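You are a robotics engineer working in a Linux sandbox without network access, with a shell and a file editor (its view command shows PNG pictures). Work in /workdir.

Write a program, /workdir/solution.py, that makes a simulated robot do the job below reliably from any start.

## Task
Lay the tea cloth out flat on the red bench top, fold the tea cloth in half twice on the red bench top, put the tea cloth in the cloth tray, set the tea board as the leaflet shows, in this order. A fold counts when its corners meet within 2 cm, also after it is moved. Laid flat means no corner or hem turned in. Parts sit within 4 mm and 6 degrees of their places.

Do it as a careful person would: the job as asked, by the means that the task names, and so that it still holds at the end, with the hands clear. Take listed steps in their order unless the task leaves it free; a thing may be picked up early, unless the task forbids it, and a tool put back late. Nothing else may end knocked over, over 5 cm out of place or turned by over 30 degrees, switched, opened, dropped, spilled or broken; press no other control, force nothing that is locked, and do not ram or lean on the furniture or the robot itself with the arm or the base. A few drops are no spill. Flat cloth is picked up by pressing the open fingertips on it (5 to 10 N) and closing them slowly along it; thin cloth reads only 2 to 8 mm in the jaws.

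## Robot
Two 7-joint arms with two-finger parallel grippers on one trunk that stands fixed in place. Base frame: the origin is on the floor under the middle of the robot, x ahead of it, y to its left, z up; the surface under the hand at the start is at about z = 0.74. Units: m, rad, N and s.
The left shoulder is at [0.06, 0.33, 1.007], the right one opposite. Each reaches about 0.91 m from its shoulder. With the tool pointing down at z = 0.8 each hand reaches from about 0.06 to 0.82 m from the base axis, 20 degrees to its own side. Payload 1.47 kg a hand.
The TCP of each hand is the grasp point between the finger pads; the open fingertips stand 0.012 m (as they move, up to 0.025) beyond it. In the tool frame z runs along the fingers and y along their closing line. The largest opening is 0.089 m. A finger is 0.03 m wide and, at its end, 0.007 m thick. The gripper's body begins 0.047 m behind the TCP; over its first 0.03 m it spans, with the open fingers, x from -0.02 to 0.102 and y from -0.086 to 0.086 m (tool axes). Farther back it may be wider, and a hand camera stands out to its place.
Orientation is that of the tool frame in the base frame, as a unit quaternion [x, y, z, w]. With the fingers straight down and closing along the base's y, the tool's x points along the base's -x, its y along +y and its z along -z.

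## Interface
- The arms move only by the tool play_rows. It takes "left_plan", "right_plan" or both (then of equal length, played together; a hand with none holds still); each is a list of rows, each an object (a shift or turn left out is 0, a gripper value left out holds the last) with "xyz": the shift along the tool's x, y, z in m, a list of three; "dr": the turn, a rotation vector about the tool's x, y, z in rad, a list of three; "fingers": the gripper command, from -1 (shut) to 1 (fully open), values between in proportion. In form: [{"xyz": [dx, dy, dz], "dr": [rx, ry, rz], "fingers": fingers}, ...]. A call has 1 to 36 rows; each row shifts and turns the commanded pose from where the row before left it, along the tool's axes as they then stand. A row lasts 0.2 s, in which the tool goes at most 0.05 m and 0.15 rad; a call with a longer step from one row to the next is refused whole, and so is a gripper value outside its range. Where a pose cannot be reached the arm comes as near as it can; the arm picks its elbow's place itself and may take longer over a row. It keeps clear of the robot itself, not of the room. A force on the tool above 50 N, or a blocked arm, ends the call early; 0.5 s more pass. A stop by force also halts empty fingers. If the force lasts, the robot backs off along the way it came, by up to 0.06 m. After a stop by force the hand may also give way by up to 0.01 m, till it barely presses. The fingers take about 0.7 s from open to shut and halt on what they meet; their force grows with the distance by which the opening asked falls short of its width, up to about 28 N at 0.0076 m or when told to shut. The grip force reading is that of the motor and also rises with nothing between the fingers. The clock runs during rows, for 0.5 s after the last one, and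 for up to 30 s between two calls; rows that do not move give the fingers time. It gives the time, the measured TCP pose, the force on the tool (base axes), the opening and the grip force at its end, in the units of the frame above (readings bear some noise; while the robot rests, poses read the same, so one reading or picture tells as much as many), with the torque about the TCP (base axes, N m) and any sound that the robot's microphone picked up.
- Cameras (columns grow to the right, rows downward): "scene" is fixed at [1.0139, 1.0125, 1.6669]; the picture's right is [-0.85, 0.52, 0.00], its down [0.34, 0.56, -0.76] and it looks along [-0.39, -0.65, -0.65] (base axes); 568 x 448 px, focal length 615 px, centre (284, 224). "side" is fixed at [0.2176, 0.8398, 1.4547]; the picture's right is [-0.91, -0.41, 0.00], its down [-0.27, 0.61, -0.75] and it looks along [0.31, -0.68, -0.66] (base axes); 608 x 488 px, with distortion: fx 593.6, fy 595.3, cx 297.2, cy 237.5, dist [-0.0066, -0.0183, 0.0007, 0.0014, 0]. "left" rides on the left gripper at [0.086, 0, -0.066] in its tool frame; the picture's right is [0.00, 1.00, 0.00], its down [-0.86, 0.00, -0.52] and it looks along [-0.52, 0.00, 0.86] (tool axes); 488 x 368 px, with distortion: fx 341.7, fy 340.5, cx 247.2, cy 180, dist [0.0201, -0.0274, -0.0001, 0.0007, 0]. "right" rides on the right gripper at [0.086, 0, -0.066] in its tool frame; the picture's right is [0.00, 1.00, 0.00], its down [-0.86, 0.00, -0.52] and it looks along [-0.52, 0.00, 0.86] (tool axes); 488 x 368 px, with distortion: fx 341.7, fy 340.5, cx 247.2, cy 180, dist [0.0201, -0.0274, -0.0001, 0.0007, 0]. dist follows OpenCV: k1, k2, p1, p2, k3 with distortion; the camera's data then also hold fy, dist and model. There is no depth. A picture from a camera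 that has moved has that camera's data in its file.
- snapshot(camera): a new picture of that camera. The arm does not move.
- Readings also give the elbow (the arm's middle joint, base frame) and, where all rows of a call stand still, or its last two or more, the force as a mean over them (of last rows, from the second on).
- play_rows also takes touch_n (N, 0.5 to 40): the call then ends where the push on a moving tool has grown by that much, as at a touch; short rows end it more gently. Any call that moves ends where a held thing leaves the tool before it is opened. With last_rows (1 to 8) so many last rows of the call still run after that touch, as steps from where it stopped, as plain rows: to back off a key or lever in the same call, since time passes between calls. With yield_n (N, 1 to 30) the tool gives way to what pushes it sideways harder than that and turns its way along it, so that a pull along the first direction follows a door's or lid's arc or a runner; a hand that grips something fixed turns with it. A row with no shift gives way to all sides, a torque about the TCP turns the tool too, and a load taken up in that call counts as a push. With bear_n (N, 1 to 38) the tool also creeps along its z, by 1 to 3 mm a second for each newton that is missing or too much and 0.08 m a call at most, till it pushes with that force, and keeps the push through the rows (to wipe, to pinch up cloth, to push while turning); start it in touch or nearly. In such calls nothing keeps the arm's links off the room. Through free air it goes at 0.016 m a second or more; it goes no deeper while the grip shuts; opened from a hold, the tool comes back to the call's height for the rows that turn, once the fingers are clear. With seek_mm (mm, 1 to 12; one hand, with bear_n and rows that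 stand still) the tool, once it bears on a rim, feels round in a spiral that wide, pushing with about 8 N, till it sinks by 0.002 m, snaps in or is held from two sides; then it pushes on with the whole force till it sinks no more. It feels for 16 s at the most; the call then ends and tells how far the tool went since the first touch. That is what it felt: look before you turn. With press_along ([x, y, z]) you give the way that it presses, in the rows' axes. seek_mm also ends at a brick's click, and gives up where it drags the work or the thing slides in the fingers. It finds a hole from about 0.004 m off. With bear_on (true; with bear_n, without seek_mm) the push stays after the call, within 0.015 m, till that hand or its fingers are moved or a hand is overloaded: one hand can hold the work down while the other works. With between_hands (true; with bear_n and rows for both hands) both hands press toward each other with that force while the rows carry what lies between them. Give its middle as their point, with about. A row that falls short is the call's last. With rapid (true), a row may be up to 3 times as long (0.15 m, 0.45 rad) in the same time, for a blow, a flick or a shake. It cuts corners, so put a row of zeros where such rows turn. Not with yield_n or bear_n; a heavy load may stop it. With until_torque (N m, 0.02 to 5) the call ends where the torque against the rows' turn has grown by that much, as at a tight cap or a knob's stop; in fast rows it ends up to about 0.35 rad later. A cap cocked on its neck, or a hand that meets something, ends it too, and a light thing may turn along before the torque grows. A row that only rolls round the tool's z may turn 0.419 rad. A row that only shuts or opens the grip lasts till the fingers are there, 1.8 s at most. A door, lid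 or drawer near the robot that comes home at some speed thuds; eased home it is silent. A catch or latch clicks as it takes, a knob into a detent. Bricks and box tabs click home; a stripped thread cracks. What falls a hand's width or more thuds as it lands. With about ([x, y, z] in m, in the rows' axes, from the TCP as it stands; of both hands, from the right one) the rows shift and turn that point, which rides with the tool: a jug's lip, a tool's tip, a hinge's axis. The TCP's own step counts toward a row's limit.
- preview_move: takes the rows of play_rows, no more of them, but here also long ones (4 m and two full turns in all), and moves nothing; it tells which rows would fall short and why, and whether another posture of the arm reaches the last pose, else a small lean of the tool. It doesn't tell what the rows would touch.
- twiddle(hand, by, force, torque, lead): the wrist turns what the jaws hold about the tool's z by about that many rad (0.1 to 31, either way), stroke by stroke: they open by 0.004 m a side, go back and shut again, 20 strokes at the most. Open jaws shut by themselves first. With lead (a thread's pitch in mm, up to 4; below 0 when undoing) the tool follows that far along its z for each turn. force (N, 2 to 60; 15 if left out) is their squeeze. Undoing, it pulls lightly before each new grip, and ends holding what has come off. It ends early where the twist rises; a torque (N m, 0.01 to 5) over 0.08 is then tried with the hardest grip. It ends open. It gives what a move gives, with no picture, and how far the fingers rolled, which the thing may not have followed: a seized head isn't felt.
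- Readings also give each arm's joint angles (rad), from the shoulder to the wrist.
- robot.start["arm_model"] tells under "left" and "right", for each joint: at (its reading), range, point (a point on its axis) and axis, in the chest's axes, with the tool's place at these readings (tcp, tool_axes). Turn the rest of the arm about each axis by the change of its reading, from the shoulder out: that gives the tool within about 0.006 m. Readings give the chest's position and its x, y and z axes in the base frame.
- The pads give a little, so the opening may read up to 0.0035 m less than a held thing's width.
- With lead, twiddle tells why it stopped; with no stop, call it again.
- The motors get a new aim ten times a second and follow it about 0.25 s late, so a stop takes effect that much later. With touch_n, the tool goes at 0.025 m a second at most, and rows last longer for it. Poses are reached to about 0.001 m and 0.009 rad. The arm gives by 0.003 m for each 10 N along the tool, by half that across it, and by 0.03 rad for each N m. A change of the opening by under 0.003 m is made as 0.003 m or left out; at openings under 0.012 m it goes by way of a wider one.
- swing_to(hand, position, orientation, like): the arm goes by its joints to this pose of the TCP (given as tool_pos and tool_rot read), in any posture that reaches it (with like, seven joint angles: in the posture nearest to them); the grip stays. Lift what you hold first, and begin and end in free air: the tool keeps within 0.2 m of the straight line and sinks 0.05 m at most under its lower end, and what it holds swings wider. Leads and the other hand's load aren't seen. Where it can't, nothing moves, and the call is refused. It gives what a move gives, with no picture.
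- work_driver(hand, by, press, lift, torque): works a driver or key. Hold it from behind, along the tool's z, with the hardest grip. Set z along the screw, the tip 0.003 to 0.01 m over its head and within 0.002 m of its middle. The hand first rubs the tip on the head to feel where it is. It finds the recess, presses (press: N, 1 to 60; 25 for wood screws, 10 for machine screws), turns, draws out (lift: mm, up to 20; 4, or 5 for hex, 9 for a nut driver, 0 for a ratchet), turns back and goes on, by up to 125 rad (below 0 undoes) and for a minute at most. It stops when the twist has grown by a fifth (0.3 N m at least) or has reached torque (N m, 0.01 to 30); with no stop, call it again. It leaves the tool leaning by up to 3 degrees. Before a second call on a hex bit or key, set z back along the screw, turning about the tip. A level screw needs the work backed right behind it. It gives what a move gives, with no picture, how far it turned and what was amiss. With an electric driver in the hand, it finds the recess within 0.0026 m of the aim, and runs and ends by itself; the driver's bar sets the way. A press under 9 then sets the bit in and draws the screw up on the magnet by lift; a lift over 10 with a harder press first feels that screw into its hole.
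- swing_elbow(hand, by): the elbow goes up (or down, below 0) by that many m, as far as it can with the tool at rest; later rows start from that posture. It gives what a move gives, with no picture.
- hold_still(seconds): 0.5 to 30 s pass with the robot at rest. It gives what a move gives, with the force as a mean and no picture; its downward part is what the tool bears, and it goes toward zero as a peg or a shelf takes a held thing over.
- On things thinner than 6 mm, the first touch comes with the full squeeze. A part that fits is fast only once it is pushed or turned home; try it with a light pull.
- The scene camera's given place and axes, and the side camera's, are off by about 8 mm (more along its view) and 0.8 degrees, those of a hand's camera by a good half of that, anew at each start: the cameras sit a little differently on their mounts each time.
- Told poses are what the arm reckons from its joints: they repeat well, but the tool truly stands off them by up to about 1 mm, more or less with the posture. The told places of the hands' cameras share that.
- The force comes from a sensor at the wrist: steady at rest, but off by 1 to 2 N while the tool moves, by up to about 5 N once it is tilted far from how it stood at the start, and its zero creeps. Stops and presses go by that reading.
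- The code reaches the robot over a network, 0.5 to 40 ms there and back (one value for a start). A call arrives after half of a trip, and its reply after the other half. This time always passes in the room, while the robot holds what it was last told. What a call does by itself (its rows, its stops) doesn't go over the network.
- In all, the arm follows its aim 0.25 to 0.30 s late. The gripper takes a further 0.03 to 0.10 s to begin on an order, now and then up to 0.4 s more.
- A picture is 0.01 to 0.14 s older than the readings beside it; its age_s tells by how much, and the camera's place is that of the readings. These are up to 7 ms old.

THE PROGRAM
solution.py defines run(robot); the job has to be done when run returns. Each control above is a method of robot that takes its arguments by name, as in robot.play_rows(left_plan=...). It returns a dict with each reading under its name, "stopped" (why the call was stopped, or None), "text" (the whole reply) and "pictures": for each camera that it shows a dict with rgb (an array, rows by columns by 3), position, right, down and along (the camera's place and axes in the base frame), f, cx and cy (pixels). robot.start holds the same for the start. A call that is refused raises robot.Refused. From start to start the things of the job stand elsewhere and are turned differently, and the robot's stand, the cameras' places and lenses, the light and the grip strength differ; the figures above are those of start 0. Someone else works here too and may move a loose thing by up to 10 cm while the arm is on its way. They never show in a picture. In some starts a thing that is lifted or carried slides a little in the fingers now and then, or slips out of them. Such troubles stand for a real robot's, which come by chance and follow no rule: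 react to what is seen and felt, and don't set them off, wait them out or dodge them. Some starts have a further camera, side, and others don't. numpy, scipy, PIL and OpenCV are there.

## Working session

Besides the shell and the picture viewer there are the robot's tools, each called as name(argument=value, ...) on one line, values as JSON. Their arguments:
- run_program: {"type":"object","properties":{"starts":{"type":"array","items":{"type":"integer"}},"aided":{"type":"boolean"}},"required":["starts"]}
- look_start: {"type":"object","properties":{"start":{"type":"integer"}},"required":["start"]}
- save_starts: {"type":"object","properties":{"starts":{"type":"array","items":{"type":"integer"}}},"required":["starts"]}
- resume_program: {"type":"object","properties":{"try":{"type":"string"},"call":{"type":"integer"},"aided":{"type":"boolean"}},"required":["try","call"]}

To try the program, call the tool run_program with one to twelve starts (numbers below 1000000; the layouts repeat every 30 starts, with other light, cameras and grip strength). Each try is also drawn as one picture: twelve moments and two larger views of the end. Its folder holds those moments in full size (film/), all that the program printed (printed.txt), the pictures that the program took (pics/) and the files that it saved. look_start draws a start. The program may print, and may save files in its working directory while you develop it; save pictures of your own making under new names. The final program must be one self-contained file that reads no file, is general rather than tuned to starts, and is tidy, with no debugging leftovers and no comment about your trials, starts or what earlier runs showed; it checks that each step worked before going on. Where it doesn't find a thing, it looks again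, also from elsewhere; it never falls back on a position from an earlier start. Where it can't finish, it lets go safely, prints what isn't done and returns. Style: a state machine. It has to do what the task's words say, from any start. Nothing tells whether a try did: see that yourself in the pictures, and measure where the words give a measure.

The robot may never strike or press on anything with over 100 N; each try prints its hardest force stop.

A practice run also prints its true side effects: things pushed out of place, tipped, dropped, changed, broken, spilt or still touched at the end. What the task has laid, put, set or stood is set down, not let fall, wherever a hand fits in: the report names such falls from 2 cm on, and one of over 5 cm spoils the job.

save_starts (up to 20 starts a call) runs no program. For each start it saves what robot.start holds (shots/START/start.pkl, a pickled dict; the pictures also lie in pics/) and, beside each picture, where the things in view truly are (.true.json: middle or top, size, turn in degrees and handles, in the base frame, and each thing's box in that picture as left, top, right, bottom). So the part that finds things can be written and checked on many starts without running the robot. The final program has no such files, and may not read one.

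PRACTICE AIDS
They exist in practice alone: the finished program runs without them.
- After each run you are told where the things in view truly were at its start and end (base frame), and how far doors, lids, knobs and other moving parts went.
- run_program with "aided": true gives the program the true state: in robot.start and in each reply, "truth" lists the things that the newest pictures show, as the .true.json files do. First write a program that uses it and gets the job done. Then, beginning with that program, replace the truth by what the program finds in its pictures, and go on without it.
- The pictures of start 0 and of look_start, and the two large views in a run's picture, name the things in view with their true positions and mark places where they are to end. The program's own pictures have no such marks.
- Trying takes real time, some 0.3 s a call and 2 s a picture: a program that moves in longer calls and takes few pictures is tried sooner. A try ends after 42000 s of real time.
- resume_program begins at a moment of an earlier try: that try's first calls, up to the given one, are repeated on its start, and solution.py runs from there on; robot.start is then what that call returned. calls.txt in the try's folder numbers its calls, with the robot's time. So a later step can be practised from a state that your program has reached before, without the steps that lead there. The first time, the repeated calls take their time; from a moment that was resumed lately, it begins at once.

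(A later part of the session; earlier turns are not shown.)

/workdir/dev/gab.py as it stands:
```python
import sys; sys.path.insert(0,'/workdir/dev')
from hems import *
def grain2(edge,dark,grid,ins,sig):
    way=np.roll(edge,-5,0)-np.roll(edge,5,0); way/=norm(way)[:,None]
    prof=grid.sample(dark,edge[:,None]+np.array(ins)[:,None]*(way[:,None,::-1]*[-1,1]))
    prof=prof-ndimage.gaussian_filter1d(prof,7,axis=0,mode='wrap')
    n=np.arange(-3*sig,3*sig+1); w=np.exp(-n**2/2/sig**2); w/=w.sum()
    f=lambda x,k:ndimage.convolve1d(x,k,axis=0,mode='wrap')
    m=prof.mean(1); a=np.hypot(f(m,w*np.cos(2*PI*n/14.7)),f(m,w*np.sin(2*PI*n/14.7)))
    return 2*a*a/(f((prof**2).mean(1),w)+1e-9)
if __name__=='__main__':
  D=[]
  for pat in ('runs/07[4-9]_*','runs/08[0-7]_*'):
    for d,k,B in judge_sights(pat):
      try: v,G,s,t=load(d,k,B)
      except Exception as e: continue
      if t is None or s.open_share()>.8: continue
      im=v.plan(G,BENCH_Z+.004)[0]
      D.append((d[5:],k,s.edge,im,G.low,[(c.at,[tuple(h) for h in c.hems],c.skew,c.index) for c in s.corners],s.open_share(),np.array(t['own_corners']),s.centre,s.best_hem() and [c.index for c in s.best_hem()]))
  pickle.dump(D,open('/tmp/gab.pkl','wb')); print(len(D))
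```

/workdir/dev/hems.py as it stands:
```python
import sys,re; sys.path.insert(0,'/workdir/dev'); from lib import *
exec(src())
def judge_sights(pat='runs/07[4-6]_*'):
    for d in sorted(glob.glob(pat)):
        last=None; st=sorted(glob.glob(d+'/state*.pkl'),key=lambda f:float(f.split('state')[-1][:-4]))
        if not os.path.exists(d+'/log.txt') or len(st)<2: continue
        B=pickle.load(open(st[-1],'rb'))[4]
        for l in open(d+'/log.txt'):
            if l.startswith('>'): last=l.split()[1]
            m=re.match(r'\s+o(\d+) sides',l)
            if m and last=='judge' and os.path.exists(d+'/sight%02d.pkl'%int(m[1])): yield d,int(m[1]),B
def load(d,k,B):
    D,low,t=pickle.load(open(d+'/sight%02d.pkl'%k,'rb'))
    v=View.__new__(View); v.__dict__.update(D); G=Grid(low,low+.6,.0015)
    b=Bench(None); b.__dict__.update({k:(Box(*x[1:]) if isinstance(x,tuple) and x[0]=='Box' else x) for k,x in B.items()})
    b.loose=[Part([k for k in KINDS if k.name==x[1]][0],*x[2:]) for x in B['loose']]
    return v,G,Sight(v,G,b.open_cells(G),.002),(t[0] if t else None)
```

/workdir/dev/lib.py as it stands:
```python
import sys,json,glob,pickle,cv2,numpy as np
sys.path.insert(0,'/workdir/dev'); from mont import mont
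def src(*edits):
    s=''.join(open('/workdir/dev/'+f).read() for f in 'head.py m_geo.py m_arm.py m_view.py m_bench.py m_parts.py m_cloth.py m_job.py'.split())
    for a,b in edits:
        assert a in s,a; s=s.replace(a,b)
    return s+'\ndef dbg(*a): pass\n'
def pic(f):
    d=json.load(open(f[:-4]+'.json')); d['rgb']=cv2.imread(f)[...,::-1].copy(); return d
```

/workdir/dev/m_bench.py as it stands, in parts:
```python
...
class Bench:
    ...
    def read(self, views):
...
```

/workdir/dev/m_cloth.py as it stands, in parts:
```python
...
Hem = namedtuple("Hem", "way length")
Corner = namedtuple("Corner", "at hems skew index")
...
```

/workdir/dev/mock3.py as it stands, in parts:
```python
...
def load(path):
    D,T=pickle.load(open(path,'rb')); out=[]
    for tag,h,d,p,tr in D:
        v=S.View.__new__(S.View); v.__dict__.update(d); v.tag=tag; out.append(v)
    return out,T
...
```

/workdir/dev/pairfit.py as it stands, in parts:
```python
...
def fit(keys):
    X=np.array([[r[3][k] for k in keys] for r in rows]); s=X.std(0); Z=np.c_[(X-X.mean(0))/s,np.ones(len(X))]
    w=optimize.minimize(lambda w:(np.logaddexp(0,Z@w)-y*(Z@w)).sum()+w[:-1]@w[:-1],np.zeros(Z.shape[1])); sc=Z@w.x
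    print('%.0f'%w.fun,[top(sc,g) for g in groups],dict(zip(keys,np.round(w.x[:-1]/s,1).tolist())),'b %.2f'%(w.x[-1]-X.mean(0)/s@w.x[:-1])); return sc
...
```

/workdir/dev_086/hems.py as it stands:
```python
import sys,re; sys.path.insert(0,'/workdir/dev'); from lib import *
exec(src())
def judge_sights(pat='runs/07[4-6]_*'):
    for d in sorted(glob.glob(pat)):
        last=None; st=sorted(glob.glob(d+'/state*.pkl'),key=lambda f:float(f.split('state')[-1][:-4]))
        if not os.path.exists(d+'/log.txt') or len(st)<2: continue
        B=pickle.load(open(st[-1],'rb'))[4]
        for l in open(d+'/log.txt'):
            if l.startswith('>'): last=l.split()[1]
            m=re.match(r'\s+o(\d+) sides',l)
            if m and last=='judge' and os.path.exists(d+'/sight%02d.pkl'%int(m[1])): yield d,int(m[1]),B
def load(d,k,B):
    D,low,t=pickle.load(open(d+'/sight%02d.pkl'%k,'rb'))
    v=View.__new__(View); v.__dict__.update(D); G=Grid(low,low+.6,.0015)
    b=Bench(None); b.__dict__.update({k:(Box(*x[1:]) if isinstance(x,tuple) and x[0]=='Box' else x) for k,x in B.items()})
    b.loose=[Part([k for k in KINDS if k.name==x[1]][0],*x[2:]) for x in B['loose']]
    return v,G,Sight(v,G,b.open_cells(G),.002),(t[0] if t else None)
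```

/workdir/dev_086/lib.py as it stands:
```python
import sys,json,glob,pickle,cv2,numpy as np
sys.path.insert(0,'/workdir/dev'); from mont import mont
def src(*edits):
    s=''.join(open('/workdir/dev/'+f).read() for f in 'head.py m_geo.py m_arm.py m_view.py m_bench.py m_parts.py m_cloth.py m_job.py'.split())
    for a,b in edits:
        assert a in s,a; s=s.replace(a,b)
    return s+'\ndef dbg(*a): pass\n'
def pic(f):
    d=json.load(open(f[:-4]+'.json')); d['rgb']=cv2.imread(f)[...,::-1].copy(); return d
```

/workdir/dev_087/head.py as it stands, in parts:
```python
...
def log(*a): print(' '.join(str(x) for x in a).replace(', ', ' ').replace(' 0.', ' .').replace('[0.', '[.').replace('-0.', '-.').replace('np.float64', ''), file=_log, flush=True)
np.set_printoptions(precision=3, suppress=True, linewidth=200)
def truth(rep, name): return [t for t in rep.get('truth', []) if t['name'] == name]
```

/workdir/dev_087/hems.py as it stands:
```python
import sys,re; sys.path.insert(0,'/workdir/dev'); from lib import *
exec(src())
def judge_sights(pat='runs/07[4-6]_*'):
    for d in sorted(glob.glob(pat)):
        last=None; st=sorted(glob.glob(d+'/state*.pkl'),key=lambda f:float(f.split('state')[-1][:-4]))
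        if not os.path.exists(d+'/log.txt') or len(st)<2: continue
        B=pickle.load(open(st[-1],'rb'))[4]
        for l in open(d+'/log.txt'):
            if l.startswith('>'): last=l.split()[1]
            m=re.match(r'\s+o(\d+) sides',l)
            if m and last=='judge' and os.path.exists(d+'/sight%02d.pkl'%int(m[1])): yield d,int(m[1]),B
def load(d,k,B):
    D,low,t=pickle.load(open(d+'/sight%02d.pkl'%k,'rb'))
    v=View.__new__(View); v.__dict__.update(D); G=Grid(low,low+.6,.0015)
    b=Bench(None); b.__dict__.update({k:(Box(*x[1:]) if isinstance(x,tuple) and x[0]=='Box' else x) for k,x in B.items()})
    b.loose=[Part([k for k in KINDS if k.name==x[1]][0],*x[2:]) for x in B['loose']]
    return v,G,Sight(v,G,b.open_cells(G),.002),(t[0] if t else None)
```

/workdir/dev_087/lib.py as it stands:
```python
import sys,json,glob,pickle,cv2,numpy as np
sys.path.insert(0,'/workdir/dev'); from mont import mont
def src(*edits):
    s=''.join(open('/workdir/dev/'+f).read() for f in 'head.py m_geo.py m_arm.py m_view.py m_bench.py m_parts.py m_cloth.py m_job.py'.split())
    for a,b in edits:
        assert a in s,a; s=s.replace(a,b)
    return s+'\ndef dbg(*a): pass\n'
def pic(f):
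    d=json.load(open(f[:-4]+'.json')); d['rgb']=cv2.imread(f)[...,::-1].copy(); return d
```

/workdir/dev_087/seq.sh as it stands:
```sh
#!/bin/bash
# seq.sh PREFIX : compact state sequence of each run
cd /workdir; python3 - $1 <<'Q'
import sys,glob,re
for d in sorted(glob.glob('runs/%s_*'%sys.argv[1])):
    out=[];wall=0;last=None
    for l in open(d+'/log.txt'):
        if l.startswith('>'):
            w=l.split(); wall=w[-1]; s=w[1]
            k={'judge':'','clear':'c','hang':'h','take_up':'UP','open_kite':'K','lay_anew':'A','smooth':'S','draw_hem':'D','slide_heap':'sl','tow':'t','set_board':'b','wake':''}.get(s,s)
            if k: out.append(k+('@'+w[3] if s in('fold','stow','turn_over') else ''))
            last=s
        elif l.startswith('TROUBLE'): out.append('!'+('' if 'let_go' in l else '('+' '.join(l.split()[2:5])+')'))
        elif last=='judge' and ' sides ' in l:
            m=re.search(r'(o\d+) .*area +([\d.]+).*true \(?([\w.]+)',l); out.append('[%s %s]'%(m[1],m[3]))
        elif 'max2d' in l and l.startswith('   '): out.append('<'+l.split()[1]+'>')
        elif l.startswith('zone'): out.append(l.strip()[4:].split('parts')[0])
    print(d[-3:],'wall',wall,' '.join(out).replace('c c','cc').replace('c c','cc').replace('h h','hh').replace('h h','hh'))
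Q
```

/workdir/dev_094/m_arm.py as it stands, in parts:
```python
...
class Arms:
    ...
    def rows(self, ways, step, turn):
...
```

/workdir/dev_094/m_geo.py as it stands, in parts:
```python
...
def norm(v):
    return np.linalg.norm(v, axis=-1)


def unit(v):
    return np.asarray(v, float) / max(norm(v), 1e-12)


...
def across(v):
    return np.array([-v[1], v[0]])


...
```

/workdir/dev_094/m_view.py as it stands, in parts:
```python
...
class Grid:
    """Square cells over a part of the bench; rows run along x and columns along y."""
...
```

View /workdir/view/a.png

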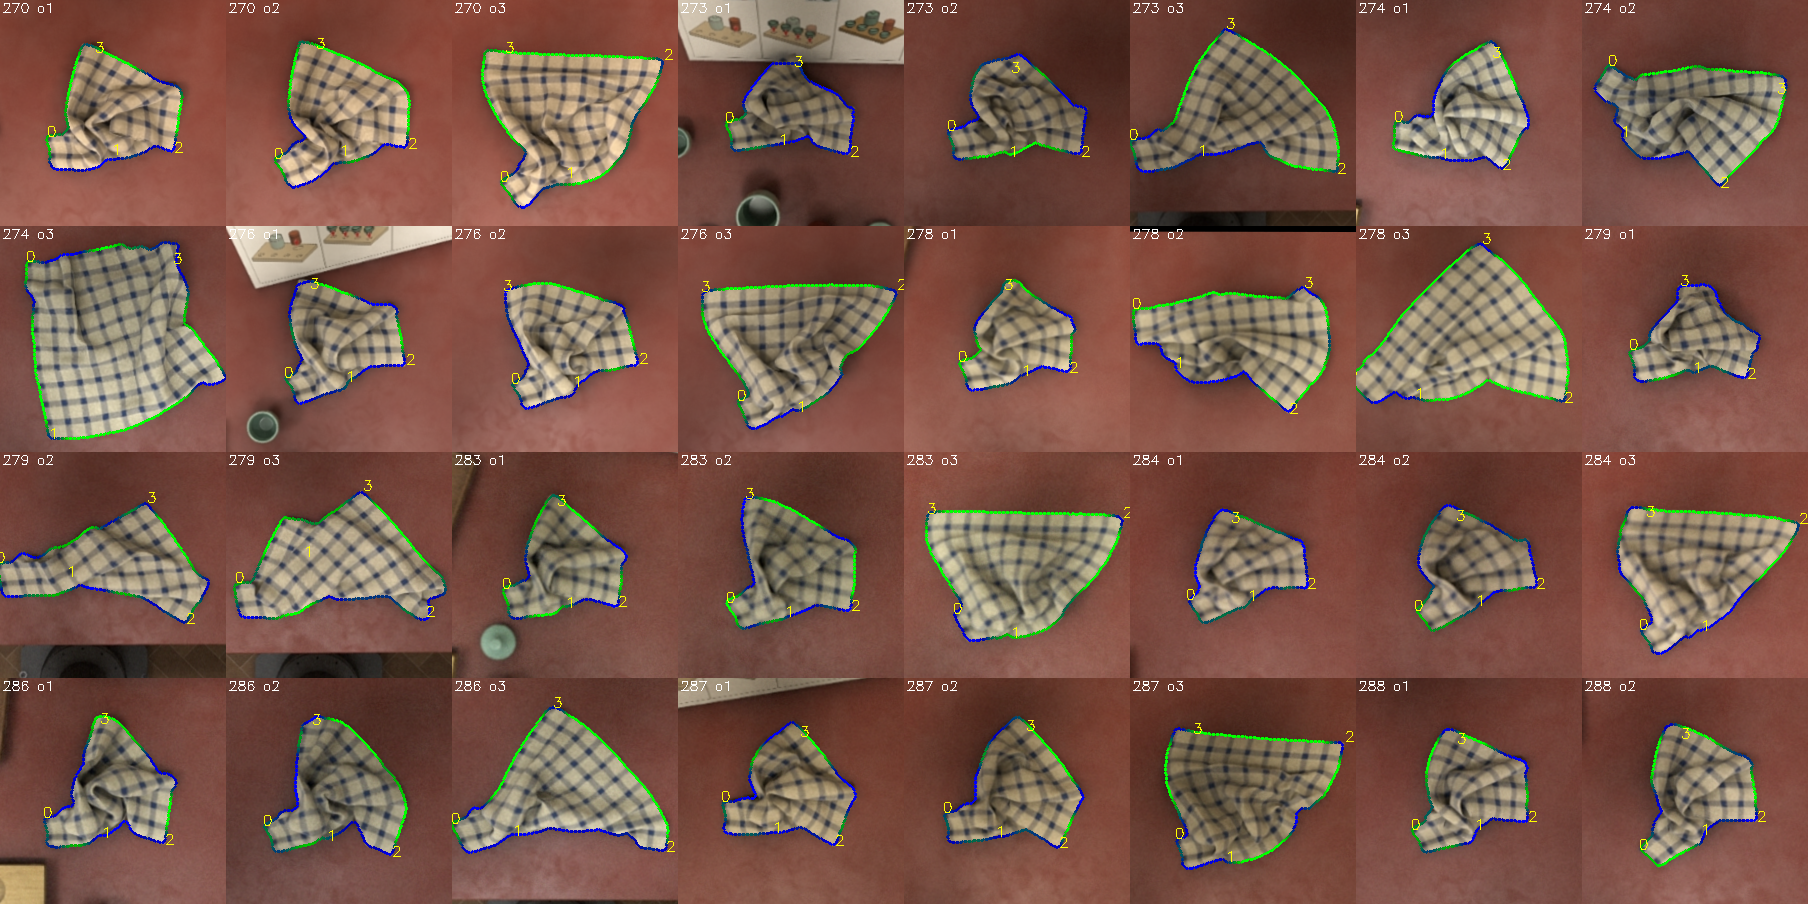

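```bash
cd /workdir; cat dev/pairfit.py
```

```text
import sys; sys.path.insert(0,'/workdir/dev')
from lib import *
exec(src())
D=pickle.load(open('/tmp/pairs.pkl','rb'))
rows=[]
for n,(d,k,edge,grain,cs,share,C,centre) in enumerate(D):
    cs=[Corner(a,[Hem(*h) for h in H],s,i) for a,H,s,i in cs]; N=len(edge)
    for p,q in permutations(cs,2):
        m=(q.index-p.index)%N; idx=(p.index+np.arange(m+1))%N; path=edge[idx]; L=norm(q.at-p.at)
        if not(len(path)<185 and .09<L<.32): continue
        sag=(path-p.at)@across(unit(q.at-p.at))
        ip,iq=[np.argmin(norm(C[:,:2]-c.at)) for c in(p,q)]; dp,dq=norm(C[ip,:2]-p.at),norm(C[iq,:2]-q.at)
        good=(ip-iq)%2==1 and dp<.04 and dq<.04
        out=[grain[(c.index+s*np.arange(5,22))%N].mean() for c,s in((p,-1),(q,1))]; inn=[grain[(c.index+s*np.arange(5,22))%N].mean() for c,s in((p,1),(q,-1))]
        F=dict(skew=p.skew+q.skew,sagin=sag.max(),sagout=-sag.min(),straight=sum(min(h.length,.1) for h in p.hems+q.hems),L=L,path=m*.002,
               grain=grain[idx[5:-5]].mean(),gin=sum(inn),gout=sum(out),ginmin=min(inn),long=max(m*.002-.29,0))
        old=0.2*F['skew']+3*F['sagin']-F['straight']+9*(len(path)>=165 or L<=.11)
        rows.append((n,good,old,F,(ip,iq,dp,dq)))
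n=np.array([r[0] for r in rows]); y=np.array([r[1] for r in rows],float); fresh=np.array([D[i][1]<=2 and D[i][5]<.36 for i in n]); share=np.array([D[i][5] for i in n])
def top(score,sel):
    ok=[(y[n==i][np.argmax(score[n==i])],y[n==i].max()) for i in np.unique(n[sel])]; return '%d/%d(%d)'%(*np.sum(ok,0),len(ok))
groups=(fresh,~fresh&(share<.6),share>=.6)
print('old',[top(-np.array([r[2] for r in rows]),g) for g in groups])
def fit(keys):
    X=np.array([[r[3][k] for k in keys] for r in rows]); s=X.std(0); Z=np.c_[(X-X.mean(0))/s,np.ones(len(X))]
    w=optimize.minimize(lambda w:(np.logaddexp(0,Z@w)-y*(Z@w)).sum()+w[:-1]@w[:-1],np.zeros(Z.shape[1])); sc=Z@w.x
    print('%.0f'%w.fun,[top(sc,g) for g in groups],dict(zip(keys,np.round(w.x[:-1]/s,1).tolist())),'b %.2f'%(w.x[-1]-X.mean(0)/s@w.x[:-1])); return sc
fit(['skew','sagin','straight']); fit(['skew','sagin','straight','grain']); fit(['skew','sagin','straight','grain','gout']); fit(['skew','sagin','straight','grain','gout','L','long']); sc=fit(list(rows[0][3]))
for lo,hi in((-9,-2),(-2,-1),(-1,0),(0,1),(1,2),(2,9)): s=(sc>lo)&(sc<=hi); print(lo,hi,s.sum(),y[s].mean().round(2))
```

```bash
cd /workdir; python3 - <<'Q'
s=open('dev/pairfit.py').read()
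s=s.replace("D=pickle.load(open('/tmp/pairs.pkl','rb'))","""from gab import grain2
D=[(n,k,e,grain2(e,np.log(im[...,0]+10.),Grid(low,low+.6,.0015),(.004,.008,.012,.016,.02),int(sys.argv[1])),cs,sh,C,c) for n,k,e,im,low,cs,sh,C,c,h in pickle.load(open('/tmp/gab.pkl','rb'))]""")
s=s.replace("fit(['skew','sagin','straight','grain','gout']);","fit(['skew','sagin','grain']); fit(['skew','sagin','grain','L']); fit(['skew','sagin','straight','grain','gout']);")
open('dev/pairfit2.py','w').write(s)
Q
python3 dev/pairfit2.py 12; python3 dev/pairfit2.py 8
```

```text
old ['38/52(62)', '59/101(146)', '50/66(68)']
894 ['29/52(62)', '48/101(146)', '56/66(68)'] {'skew': -0.8, 'sagin': 22.8, 'straight': 3.4} b -1.64
822 ['30/52(62)', '67/101(146)', '49/66(68)'] {'skew': -0.8, 'sagin': 31.4, 'straight': -4.4, 'grain': 6.3} b -1.35
828 ['30/52(62)', '64/101(146)', '51/66(68)'] {'skew': -0.6, 'sagin': 32.1, 'grain': 5.2} b -2.37
827 ['32/52(62)', '67/101(146)', '55/66(68)'] {'skew': -0.6, 'sagin': 32.3, 'grain': 4.8, 'L': 2.2} b -2.74
822 ['30/52(62)', '68/101(146)', '49/66(68)'] {'skew': -0.8, 'sagin': 31.3, 'straight': -4.4, 'grain': 6.3, 'gout': 0.0} b -1.35
791 ['32/52(62)', '72/101(146)', '49/66(68)'] {'skew': -0.7, 'sagin': 24.0, 'straight': -5.5, 'grain': 5.1, 'gout': -0.0, 'L': 6.4, 'long': -34.4} b -1.72
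782 ['32/52(62)', '75/101(146)', '51/66(68)'] {'skew': -0.8, 'sagin': 38.8, 'sagout': 11.1, 'straight': -4.9, 'L': 9.2, 'path': -3.6, 'grain': 7.1, 'gin': -2.6, 'gout': 0.1, 'ginmin': 2.4, 'long': -39.7} b -1.85
-9 -2 242 0.1
-2 -1 500 0.19
-1 0 446 0.32
0 1 268 0.66
1 2 29 0.86
2 9 0 nan
old ['38/52(62)', '59/101(146)', '50/66(68)']
894 ['29/52(62)', '48/101(146)', '56/66(68)'] {'skew': -0.8, 'sagin': 22.8, 'straight': 3.4} b -1.64
825 ['29/52(62)', '69/101(146)', '48/66(68)'] {'skew': -0.8, 'sagin': 29.9, 'straight': -4.4, 'grain': 6.6} b -1.83
832 ['31/52(62)', '64/101(146)', '52/66(68)'] {'skew': -0.5, 'sagin': 30.7, 'grain': 5.4} b -2.76
829 ['30/52(62)', '64/101(146)', '55/66(68)'] {'skew': -0.5, 'sagin': 31.1, 'grain': 5.0, 'L': 2.7} b -3.19
823 ['28/52(62)', '70/101(146)', '52/66(68)'] {'skew': -0.7, 'sagin': 28.2, 'straight': -5.6, 'grain': 6.6, 'gout': 0.7} b -1.91
790 ['33/52(62)', '75/101(146)', '53/66(68)'] {'skew': -0.6, 'sagin': 20.9, 'straight': -6.9, 'grain': 5.3, 'gout': 0.6, 'L': 6.6, 'long': -35.2} b -2.20
785 ['30/52(62)', '76/101(146)', '52/66(68)'] {'skew': -0.7, 'sagin': 33.7, 'sagout': 10.3, 'straight': -6.3, 'L': 9.4, 'path': -3.3, 'grain': 6.9, 'gin': -1.4, 'gout': 0.6, 'ginmin': 0.9, 'long': -40.5} b -2.37
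-9 -2 252 0.12
-2 -1 470 0.17
-1 0 462 0.32
0 1 282 0.68
1 2 19 0.84
2 9 0 nan/workdir/dev/pairfit2.py:30: RuntimeWarning: Mean of empty slice.
  for lo,hi in((-9,-2),(-2,-1),(-1,0),(0,1),(1,2),(2,9)): s=(sc>lo)&(sc<=hi); print(lo,hi,s.sum(),y[s].mean().round(2))
numpy/_core/_methods.py:144: RuntimeWarning: invalid value encountered in scalar divide
  ret = ret.dtype.type(ret / rcount)
/workdir/dev/pairfit2.py:30: RuntimeWarning: Mean of empty slice.
  for lo,hi in((-9,-2),(-2,-1),(-1,0),(0,1),(1,2),(2,9)): s=(sc>lo)&(sc<=hi); print(lo,hi,s.sum(),y[s].mean().round(2))
numpy/_core/_methods.py:144: RuntimeWarning: invalid value encountered in scalar divide
  ret = ret.dtype.type(ret / rcount)
```

```bash
cd /workdir; python3 - <<'Q'
s=open('dev/pairfit2.py').read()
s=s[:s.index("def fit(")]+'''
old=np.array([r[2] for r in rows]); F={k:np.nan_to_num(np.array([r[3][k] for r in rows])) for k in rows[0][3]}
diag=np.array([abs(r[4][0]-r[4][1])==2 for r in rows])
def top2(score,sel):
    I=[np.flatnonzero(n==i)[np.argmax(score[n==i])] for i in np.unique(n[sel])]; return '%d d%d'%(y[I].sum(),diag[I].sum())
for wg,ws,wk,wl,wt in [(0,3,.2,0,1),(.3,3,.2,0,1),(.6,3,.2,0,1),(1,3,.2,0,1),(2,3,.2,0,1),(1,3,.2,1,1),(1,1,.2,1,0),(1,3,.1,1,0),(1,3,.1,2,0),(1,3,.2,2,0),(1,5,.1,1,0),(1,5,.2,1,0)]:
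    sc=wg*F['grain']-ws*F['sagin']-wk*F['skew']+wl*F['L']+wt*F['straight']-9*((F['path']>=.328)|(F['L']<=.11))
    print(wg,ws,wk,wl,wt,[top2(sc,g) for g in groups])
'''
open('dev/pairfit3.py','w').write(s)
Q
python3 dev/pairfit3.py 10 2>/dev/null
```

```text
old ['38/52(62)', '59/101(146)', '50/66(68)']
0 3 0.2 0 1 ['38 d15', '59 d27', '50 d0']
0.3 3 0.2 0 1 ['37 d15', '65 d24', '53 d0']
0.6 3 0.2 0 1 ['33 d15', '66 d25', '53 d0']
1 3 0.2 0 1 ['28 d14', '69 d25', '51 d0']
2 3 0.2 0 1 ['22 d14', '70 d25', '48 d0']
1 3 0.2 1 1 ['35 d14', '70 d25', '55 d0']
1 1 0.2 1 0 ['31 d17', '69 d25', '51 d0']
1 3 0.1 1 0 ['31 d16', '71 d24', '53 d0']
1 3 0.1 2 0 ['32 d17', '66 d26', '52 d0']
1 3 0.2 2 0 ['32 d18', '66 d24', '51 d0']
1 5 0.1 1 0 ['32 d16', '69 d23', '53 d0']
1 5 0.2 1 0 ['34 d16', '69 d25', '52 d0']
```

```bash
cd /workdir; cat > dev/policy.py <<'Q'
import sys; sys.path.insert(0,'/workdir/dev')
from gab import *
D=[]
for n,k,e,im,low,cs,sh,C,c,h in pickle.load(open('/tmp/gab.pkl','rb')):
    g=grain2(e,np.log(im[...,0]+10.),Grid(low,low+.6,.0015),(.004,.008,.012,.016,.02),10)
    cs=[Corner(a,[Hem(*x) for x in H],s,i) for a,H,s,i in cs]; P=[]
    for p,q in permutations(cs,2):
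        idx=(p.index+np.arange((q.index-p.index)%len(e)+1))%len(e); L=norm(q.at-p.at)
        if len(idx)>=175 or L<.11: continue
        way=unit(q.at-p.at); sag=(e[idx]-p.at)@across(way)
        ip,iq=[np.argmin(norm(C[:,:2]-x.at)) for x in(p,q)]; err=max(norm(C[ip,:2]-p.at),norm(C[iq,:2]-q.at))
        lab='diag' if abs(ip-iq)==2 else 'good' if err<.04 and ip!=iq else 'false'
        P.append(dict(lab=lab,L=L,path=len(idx)*.002,grain=g[idx].mean(),sag=sag.max(),out=-sag.min(),skew=p.skew+q.skew,straight=sum(min(x.length,.1) for x in p.hems+q.hems),
            s15=sum(min(x.length,.15) for x in p.hems+q.hems),aim=min(p.hems[0].way@way,-q.hems[1].way@way)))
    D.append((n,k,sh,P))
def ev(hem,hscore,ok,score,tag):
    out=[Counter() for _ in range(3)]
    for n,k,sh,P in D:
        grp=0 if k<=2 and sh<.36 else 1 if sh<.6 else 2
        H=[p for p in P if hem(p)]
        if H: out[grp]['A'+max(H,key=hscore)['lab'][0]]+=1
        else:
            Q=[p for p in P if ok(p)]; out[grp]['D'+max(Q,key=score)['lab'][0] if Q else '-']+=1
    print(tag,*[' '.join('%s%d'%x for x in sorted(o.items()))+' |' for o in out])
oh=lambda p:.24<p['L']<.315 and p['aim']>.9; ohs=lambda p:p['s15']-.5*p['skew']-8*max(.288-p['L'],0); os_=lambda p:p['straight']-.2*p['skew']-3*p['sag']
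ev(oh,ohs,lambda p:p['path']<.33,os_,'old')
for G in(.28,.33,.38):
  nh=lambda p:oh(p) and p['grain']>G and p['sag']<.034
  for wg,wl in((.3,0),(.6,.5),(1,1)):
    ev(nh,lambda p:ohs(p)+p['grain'],lambda p:p['path']<.33 and (p['L']<.25 or p['grain']>G and p['sag']<.02),lambda p:os_(p)+wg*p['grain']+wl*p['L'],'G%.2f %s %s'%(G,wg,wl))
Q
python3 dev/policy.py
```

```text
old Ad1 Dd15 Df9 Dg37 | -15 Ad27 Af19 Ag45 Dd9 Df34 Dg13 | Af11 Ag55 Df2 |
G0.28 0.3 0 Dd15 Df10 Dg37 | -26 Ad7 Af16 Ag44 Dd9 Df41 Dg19 | Af10 Ag55 Df1 Dg2 |
G0.28 0.6 0.5 Dd15 Df11 Dg36 | -26 Ad7 Af16 Ag44 Dd9 Df41 Dg19 | Af10 Ag55 Df1 Dg2 |
G0.28 1 1 Dd15 Df13 Dg34 | -26 Ad7 Af16 Ag44 Dd10 Df38 Dg21 | Af10 Ag55 Df1 Dg2 |
G0.33 0.3 0 Dd15 Df10 Dg37 | -29 Ad4 Af12 Ag44 Dd9 Df43 Dg21 | Af12 Ag52 Df2 Dg2 |
G0.33 0.6 0.5 Dd15 Df11 Dg36 | -29 Ad4 Af12 Ag44 Dd9 Df43 Dg21 | Af12 Ag52 Df2 Dg2 |
G0.33 1 1 Dd15 Df13 Dg34 | -29 Ad4 Af12 Ag44 Dd10 Df41 Dg22 | Af12 Ag52 Df1 Dg3 |
G0.38 0.3 0 Dd15 Df10 Dg37 | -30 Ad2 Af11 Ag44 Dd9 Df44 Dg22 | Af9 Ag54 Df2 Dg3 |
G0.38 0.6 0.5 Dd15 Df11 Dg36 | -30 Ad2 Af11 Ag44 Dd9 Df44 Dg22 | Af9 Ag54 Df2 Dg3 |
G0.38 1 1 Dd15 Df13 Dg34 | -30 Ad2 Af11 Ag44 Dd10 Df42 Dg23 | Af9 Ag54 Df1 Dg4 |
```

```bash
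cd /workdir; cat dev/flat.py | head -30; python3 dev/flat.py 5 087.274:4,5,6,7,9,11,12,14,15,17 087.290:4,5,6,7,8; python3 -c "
import cv2; im=cv2.imread('/workdir/view/a.png'); print(im.shape)"
```

```text
import sys; sys.path.insert(0,'/workdir/dev')
from lib import *
exec(src())
ims=[]
for a in sys.argv[2:]:
    r,n=a.split(':'); p,s=r.split('.')
    for k in n.split(','):
        d,low,t=pickle.load(open('/workdir/runs/%s_start%s/sight%02d.pkl'%(p,s,int(k)),'rb')); v=View.__new__(View); v.__dict__.update(d)
        C=np.array(t[0]['own_corners']); c=np.array(t[0]['centre'][:2]); G=Grid(c-.19,c+.19,.0008); im=v.plan(G,BENCH_Z+.002)[0][::-1,::-1,::-1].copy()
        for i,q in enumerate(C):
            px=tuple(np.round(np.array(G.shape)-1-(q[:2]-G.low)/G.cell).astype(int)[::-1].tolist()); cv2.circle(im,px,2,(0,255,255),-1); cv2.putText(im,'%d'%(1000*(q[2]-.74)),(px[0]+4,px[1]-4),0,.45,(0,255,255),1)
        cv2.putText(im,'%s o%s %.2f top %d'%(s,k,t[0]['lies_open'],1000*(t[0]['top_z']-.74)),(100,16),0,.55,(255,255,255),1); ims.append(im[:475,:475])
n=int(sys.argv[1])
while len(ims)%n: ims.append(ims[0]*0)
cv2.imwrite('/workdir/view/a.png',np.vstack([np.hstack(ims[i:i+n]) for i in range(0,len(ims),n)]))
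(1425, 2375, 3)
```

View /workdir/view/a.png

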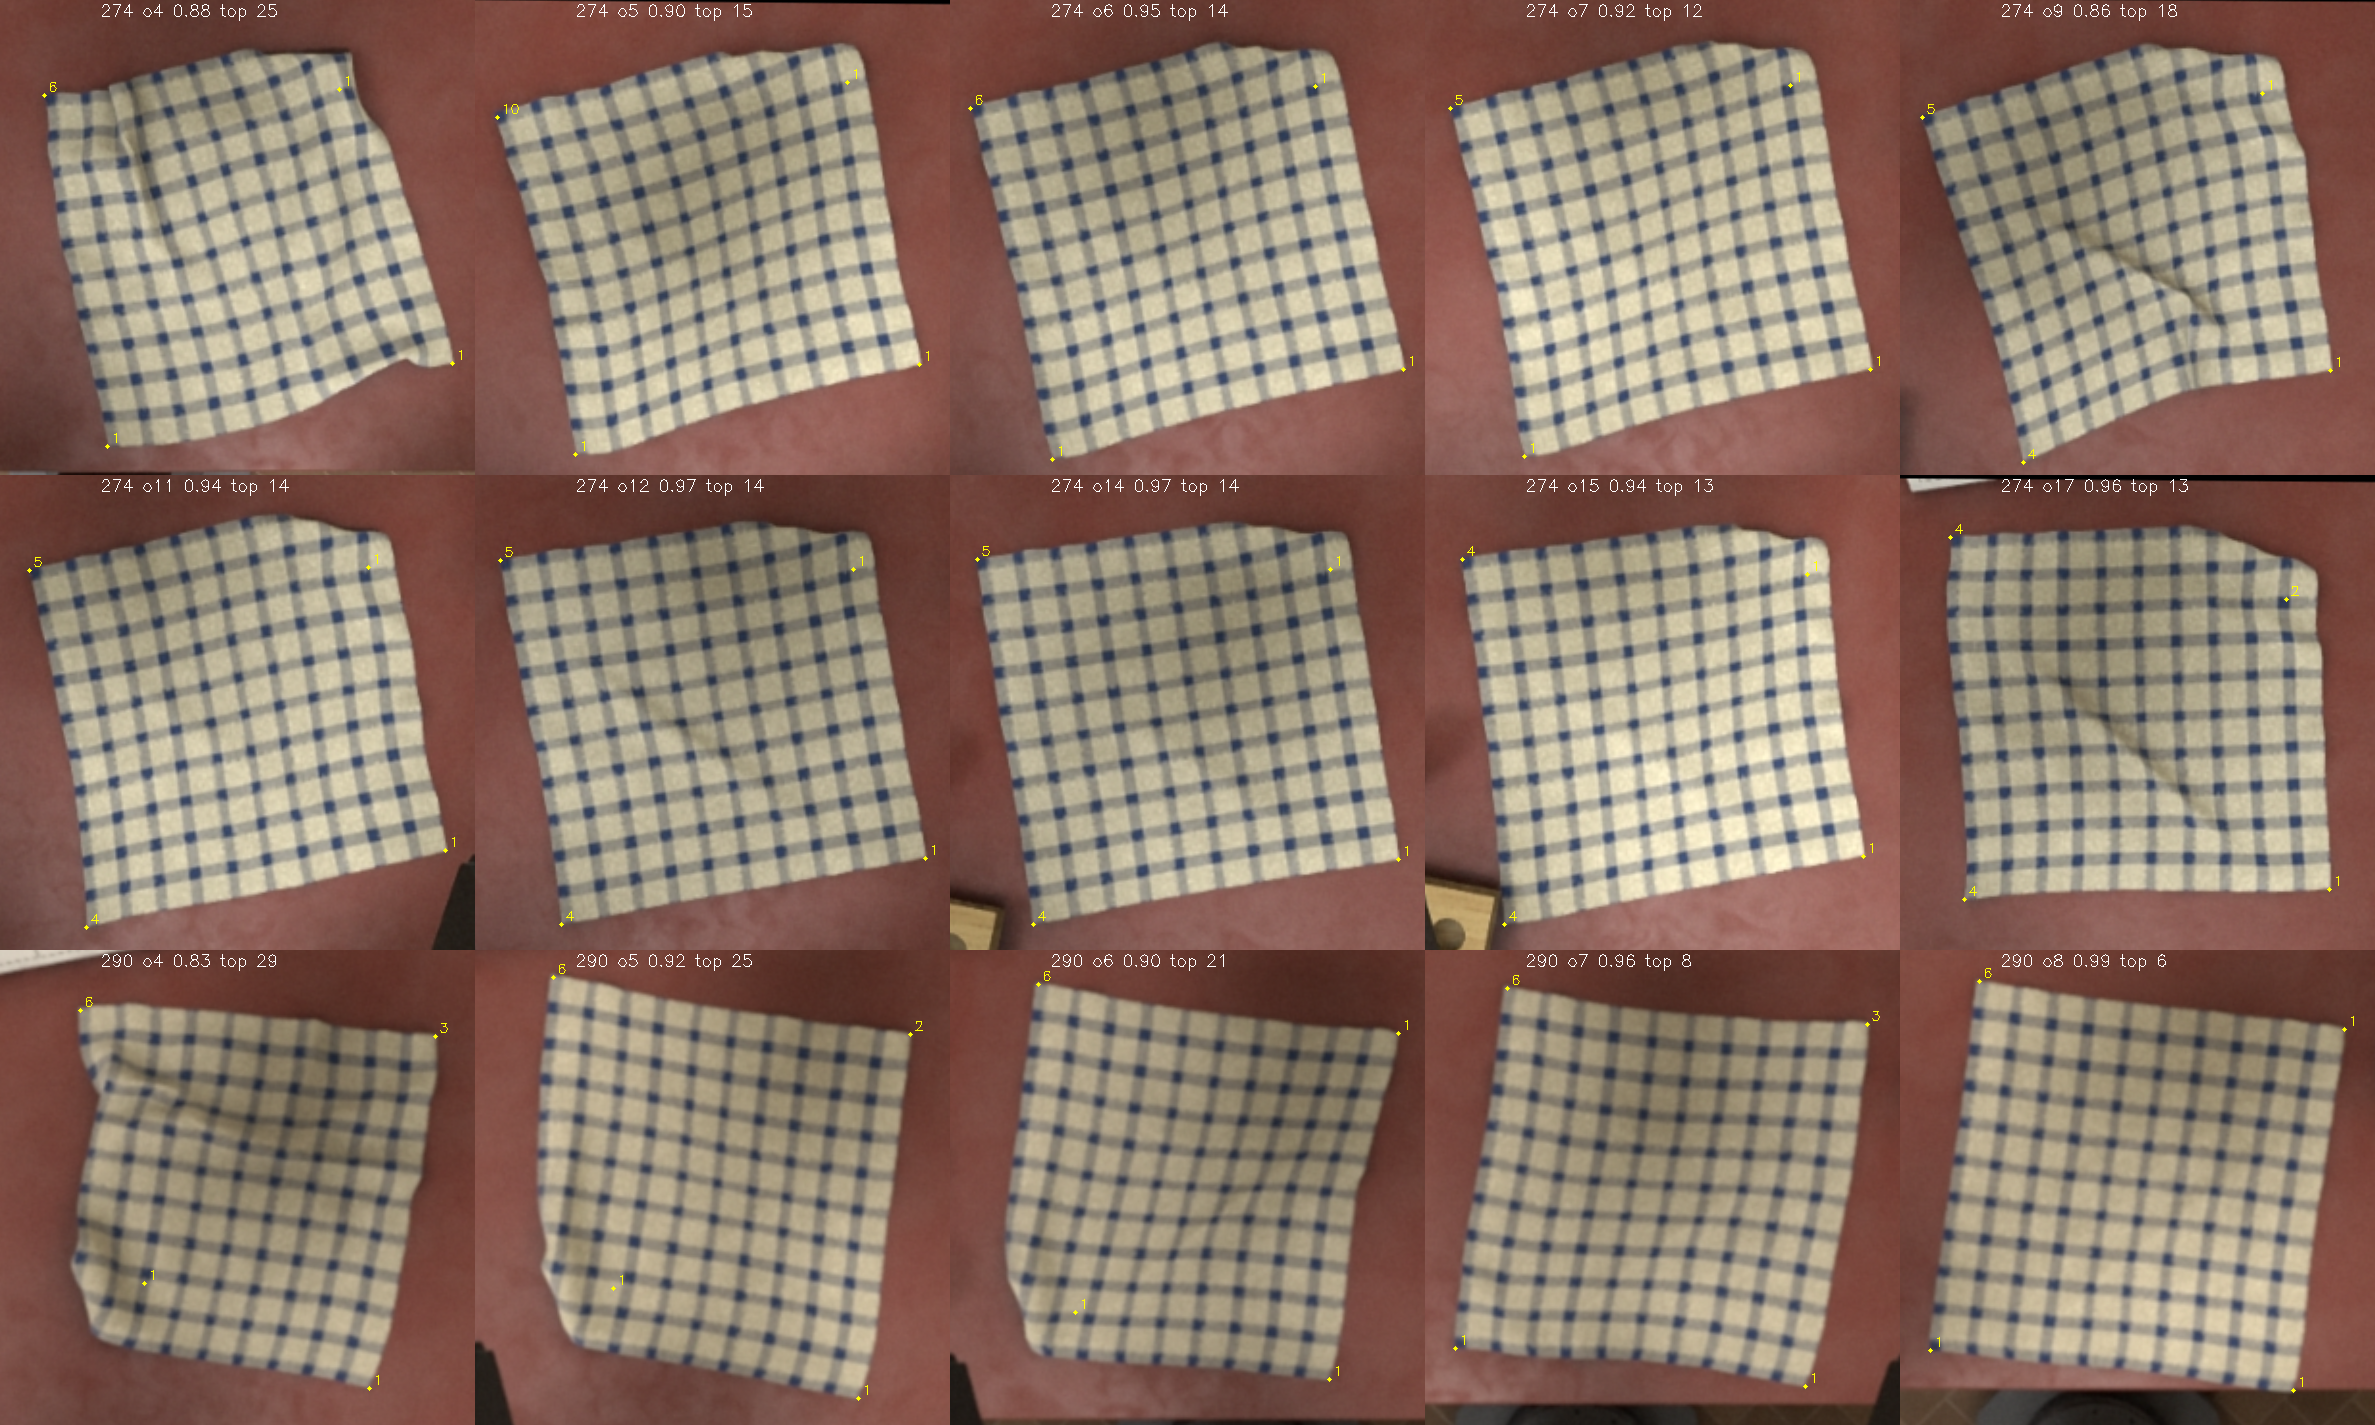

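```bash
cd /workdir; grep -n "def turn_over" -A22 dev_086/m_cloth.py; grep -n "def lay_pair" -A36 dev_086/m_cloth.py | grep -n -i "tilt"; grep -n "turn_over" -B1 -A4 dev_086/m_job.py | tail -22; dev/seq.sh 083 | grep turn_over | cut -c1-600
```

```text
564:    def turn_over(self, sight):
565-        """Takes the far hem and lays the cloth toward the robot, so that a corner that was turned under comes on top."""
566-        far = np.argmax(sight.middles[:, 0])
567-        self.pinch(self.hem_grips((sight.quad[far], sight.quad[far - 1]), sight.centre, 0.015)[1], PLEAT)
568-        self.lay_pair(1, 0.285, norm(self.arms.tip("left") - self.arms.tip("right")) + 0.03, tilt=0.65)
569-        self.arms.grip(HANDS, 0.025)
570-        self.arms.shift(HANDS, [-0.03, 0, 0.03], step=0.02, rapid=False)
571-        self.retire(HANDS)
572-
573-    def pull_apart(self, tips, cuts):
574-        """Presses near two opposite corners and draws them apart. If one is blunt, that hand goes on,
575-        just clear of the cloth, and turns out the flap that may lie on top."""
576-        arms = self.arms
577-        insets = 0.035 + 2 * np.maximum(cuts - 0.005, 0)
578-        options = []
579-        for order in ((0, 1), (1, 0)):
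580-            ends = dict(zip(HANDS, order))
581-            outward = {hand: unit(tips[end] - tips[1 - end]) for hand, end in ends.items()}
582-            places = {hand: tips[end] - insets[end] * outward[hand] for hand, end in ends.items()}
583-            yaws = {hand: self.grip_yaw(hand, places[hand], outward[hand]) for hand in HANDS}
584-            options.append((self.strain(places, yaws) - outward["left"][1], ends, outward, places, yaws))
585-        _, ends, outward, places, yaws = min(options, key=lambda option: option[0])
586-        arms.move({hand: [tips_at(hand, places[hand], z, yaws[hand]) for z in (0.1, 0.025)] for hand in HANDS}, width=0.014)
1:441:    def lay_pair(self, trail, length, most, holder=None, aside=0.0, tilt=0.0):
3:443-        a corner, not a pleat. With a tilt the fingers lean after the cloth, and stay above the bench."""
14:454-                                  -SIDE[hand] * lean * line + [trail * tilt * done, 0]) for hand in HANDS}
34:474-               + ([] if tilt else [both(end, 0.028, span, 1, 0), both(end, 0.006, span - 0.03, 1, 0)]), 0.03)
8:        "slide_heap": (10, "judge"), "draw_hem": (24, "judge"), "lay_anew": (14, "judge"), "turn_over": (8, "judge"), "smooth": (36, "judge"), "fold": (7, "judge"),
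9-        "stow": (7, "survey"), "judge_tray": (10, "survey"), "set_board": (40, "survey")}
10-
11-    def __init__(self, robot):
12-        self.arms = Arms(robot)
--
111-                return "smooth"
112:            if sight.open_share() > 0.93 and sight.cuts.max() > BLUNT and lately["turn_over"] < 2:
113:                return "turn_over"
114-        hem = sight.best_hem()
115-        if hem and lately["lay_anew"] < 3 and self.spreader.hem_grips([corner.at for corner in hem], sight.centre, 0.008)[0] < 2.5:
116-            return "lay_anew"
117-        if norm(sight.centre - self.bench.zone) > 0.08 and not lately["slide_heap"] and not lately["draw_hem"]:
--
159-
160:    def turn_over(self):
161-        self.lately["smooth"], self.cloth_at = 0, self.bench.zone
162:        self.spreader.turn_over(self.sight)
163-        return "judge"
164-
165-    def smooth(self):
166-        self.spreader.smooth(self.sight)
```

```bash
cd /workdir
for d in runs/07[3-9]_* runs/08[0-7]_*; do [ -f $d/log.txt ] && awk -v d=${d#runs/} '/ seen lean| relay|^relay/{p=$0} /carry [0-9]/{c=$0; n++} /CARRY FAILED/{print d, "|", substr(p,1,30), "|", substr(c,1,40), "|", $0} END{}' $d/log.txt; done | cut -c1-200; cat runs/07[3-9]_*/log.txt runs/08[0-7]_*/log.txt | grep -c "carry [0-9]"; cat runs/07[3-9]_*/log.txt runs/08[0-7]_*/log.txt | grep "SEAT" | awk '{print $2}' | sort | uniq -c; grep -h TROUBLE runs/08[3-7]_*/log.txt | sed 's/\[.*//' | sort | uniq -c | sort -rn | cut -c1-150
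```

```text
083_start255 | relay strainer left [ .226 -.0 |    carry 28 top .014 w .0572 lean 0 gap  |    CARRY FAILED .0068 [ .348 -.056  .809  2.215 -.007  .004] 163.8
087_start276 | relay strainer right [ .482 -. |    carry 20 top .000 w .058 lean 0 gap . |    CARRY FAILED .0217 [ .44  -.16   .805 -2.721  .004  .001] 863.5
087_start278 |   lid [ .45  -.305] seen lean  |    carry 10 top .000 w .018 lean 0 gap . |    CARRY FAILED .0 [ .442 -.383  .794  3.006  .     .004] 116.3
531
     19 caddy
     69 cup
     22 lid
     24 pot
     23 strainer
      5 TROUBLE the lid is not in view 
      3 TROUBLE the left hand fell short 
      3 TROUBLE the grip on the cup is not right 
      2 TROUBLE the cloth does not open from this corner 
      1 TROUBLE the short side was not taken whole 
      1 TROUBLE the lid is not where it was 
      1 TROUBLE the grip on the strainer is not right 
      1 TROUBLE the grip on the caddy is not right 
      1 TROUBLE the caddy does not go into its place 
      1 TROUBLE no tip of the hanging cloth shows 
      1 TROUBLE in let_go the left hand fell short
      1 TROUBLE in let_go a move was stopped: stopped in row 3 (right hand): the arm was blocked; the commanded pose is now the measured one
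      1 TROUBLE in let_go a move was stopped: stopped in row 3 (right hand): the arm was blocked (forearm on something outside); the commanded pose is
      1 TROUBLE in let_go a move was stopped: stopped in row 2 (right hand): the arm was blocked (forearm on something outside); the commanded pose is
      1 TROUBLE a move was stopped: stopped in row 9 (right hand): the held thing left the tool; the commanded pose is now the measured one 
      1 TROUBLE a move was stopped: stopped in row 9 (left hand): the held thing left the tool; the commanded pose is now the measured one 
      1 TROUBLE a move was stopped: stopped in row 8 (right hand): the arm was blocked (forearm on something outside); the commanded pose is now the m
      1 TROUBLE a move was stopped: stopped in row 23 (left hand): the held thing left the tool; the commanded pose is now the measured one 
      1 TROUBLE a move was stopped: stopped in row 21 (right hand): the held thing left the tool; the commanded pose is now the measured one 
      1 TROUBLE a move was stopped: stopped in row 19 (right hand): the force on the tool passed its limit at 58 N (the readings are from after the st
      1 TROUBLE a move was stopped: stopped in row 13 (right hand): the arm was blocked; the commanded pose is now the measured one 
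      1 TROUBLE a move was stopped: stopped in row 10 (right hand): the arm was blocked (forearm on something outside); the commanded pose is now the 
      1 TROUBLE a call was refused: it found no way there; nothing moved 
```

```bash
cd /workdir; grep -n "" runs/087_start276/log.txt | sed -n '/set_board/,$p' | cut -c1-170 | head -70; ls runs/087_start276 | grep -v "state\|sight\|^o[0-9]\|board"
```

```text
123:> set_board call 442 t 807.5 wall 1857
124:   carry 28 top .022 w .0577 lean 0 gap .010 [.589 .484 .828 3.424] [.531 .609 .808 3.677]
125:   hover [-.215 -.082]
126:   SEAT pot dz -.0012 [.085 .118]
127:> set_board call 462 t 841.8 wall 1897
128:relay strainer right [ .482 -.397] [ .44 -.16]
129:   carry 20 top .000 w .058 lean 0 gap .010 [ .48  -.401  .808  2.977] [ .44  -.16   .798  3.562]
130:   CARRY FAILED .0217 [ .44  -.16   .805 -2.721  .004  .001] 863.5
131:TROUBLE a move was stopped: stopped in row 21 (right hand): the held thing left the tool; the commanded pose is now the measured one [.42 .58 1.08] [ .44  -.16   .856
132:> survey call 479 t 870.6 wall 1929
133:straighten right [ .307 -.075 -.663] [ .488 -.505  1.082]
134:survey 7 1
135:> set_board call 512 t 908.9 wall 1972
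136:   carry 54 top .074 w .0567 lean 0 gap .002 [.543 .593 .882 3.641] [.531 .609 .836 3.677]
137:   hover [-.147  .052]
138:   SEAT strainer dz -.0000 [.653 .552]
139:> set_board call 532 t 951.7 wall 2043
140:  lid [.485 .323] seen lean .00 twists .0 .0 (array([-1.8 -1. ]) 0 [.74 .77]) t 959.5
141:   carry 23 top .083 w .018 lean 0 gap .002 [.562 .591 .876 3.622] [.531 .609 .854 3.677]
142:   hover [.092 .166]
143:   SEAT lid dz -.0009 [ .292 -.334]
144:> set_board call 551 t 982.5 wall 2082
145:relay caddy right [ .738 -.319] [ .5 -.1]
146:   carry 25 top .000 w .0437 lean 0 gap .010 [ .74  -.32   .809  3.158] [ .5   -.1    .799  3.623]
147:   hover [-.5  .1]
148:> set_board call 571 t 1015.8 wall 2118
149:   carry 45 top .022 w .044 lean 0 gap .010 [.507 .416 .831 3.332] [.525 .513 .811 3.517]
150:   hover [-.168 -.221]
151:   SEAT caddy dz .0086 [-.068  .279]
152:   SEEK dz .0028 [ 5.032 -2.621]
153:> set_board call 593 t 1075.0 wall 2203
154:NOT IN PLACE caddy 1
155:  caddy [.535 .508] seen lean .00 twists .0 .0 (array([ 8.  -.5]) 15 [.75 .826]) t 1098.9
156:   carry 4 top .022 w .0456 lean 0 gap .010 [.535 .508 .831 3.498] [.522 .508 .811 3.509]
157:   hover [-.502  .125]
158:   SEAT caddy dz .0126 [.298 1.125]
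159:   SEEK dz .0128 [-4.202  .325]
160:   carry 5 top .022 w .0437 lean 0 gap .010 [.514 .507 .838 3.534] [ .535  .508  .821 -2.786]
161:   hover [-.9  2.3]
162:TROUBLE the caddy does not go into its place [.533 .511 .868] [ .49  -.505  1.08 ] call 630
163:straighten left [-1.176 -.162  .52 ] [.42  .58  1.081]
164:> survey call 634 t 1149.0 wall 2310
165:straighten right [ .344 -.068 -.689] [ .491 -.499  1.081]
166:survey 4 3
167:straighten right [.742 .028 .59 ] [.3   .14  1.139]
168:survey 4 3
169:> set_board call 700 t 1230.8 wall 2405
calls.txt
film
film.png
log.txt
pics
printed.txt
solution.py
```

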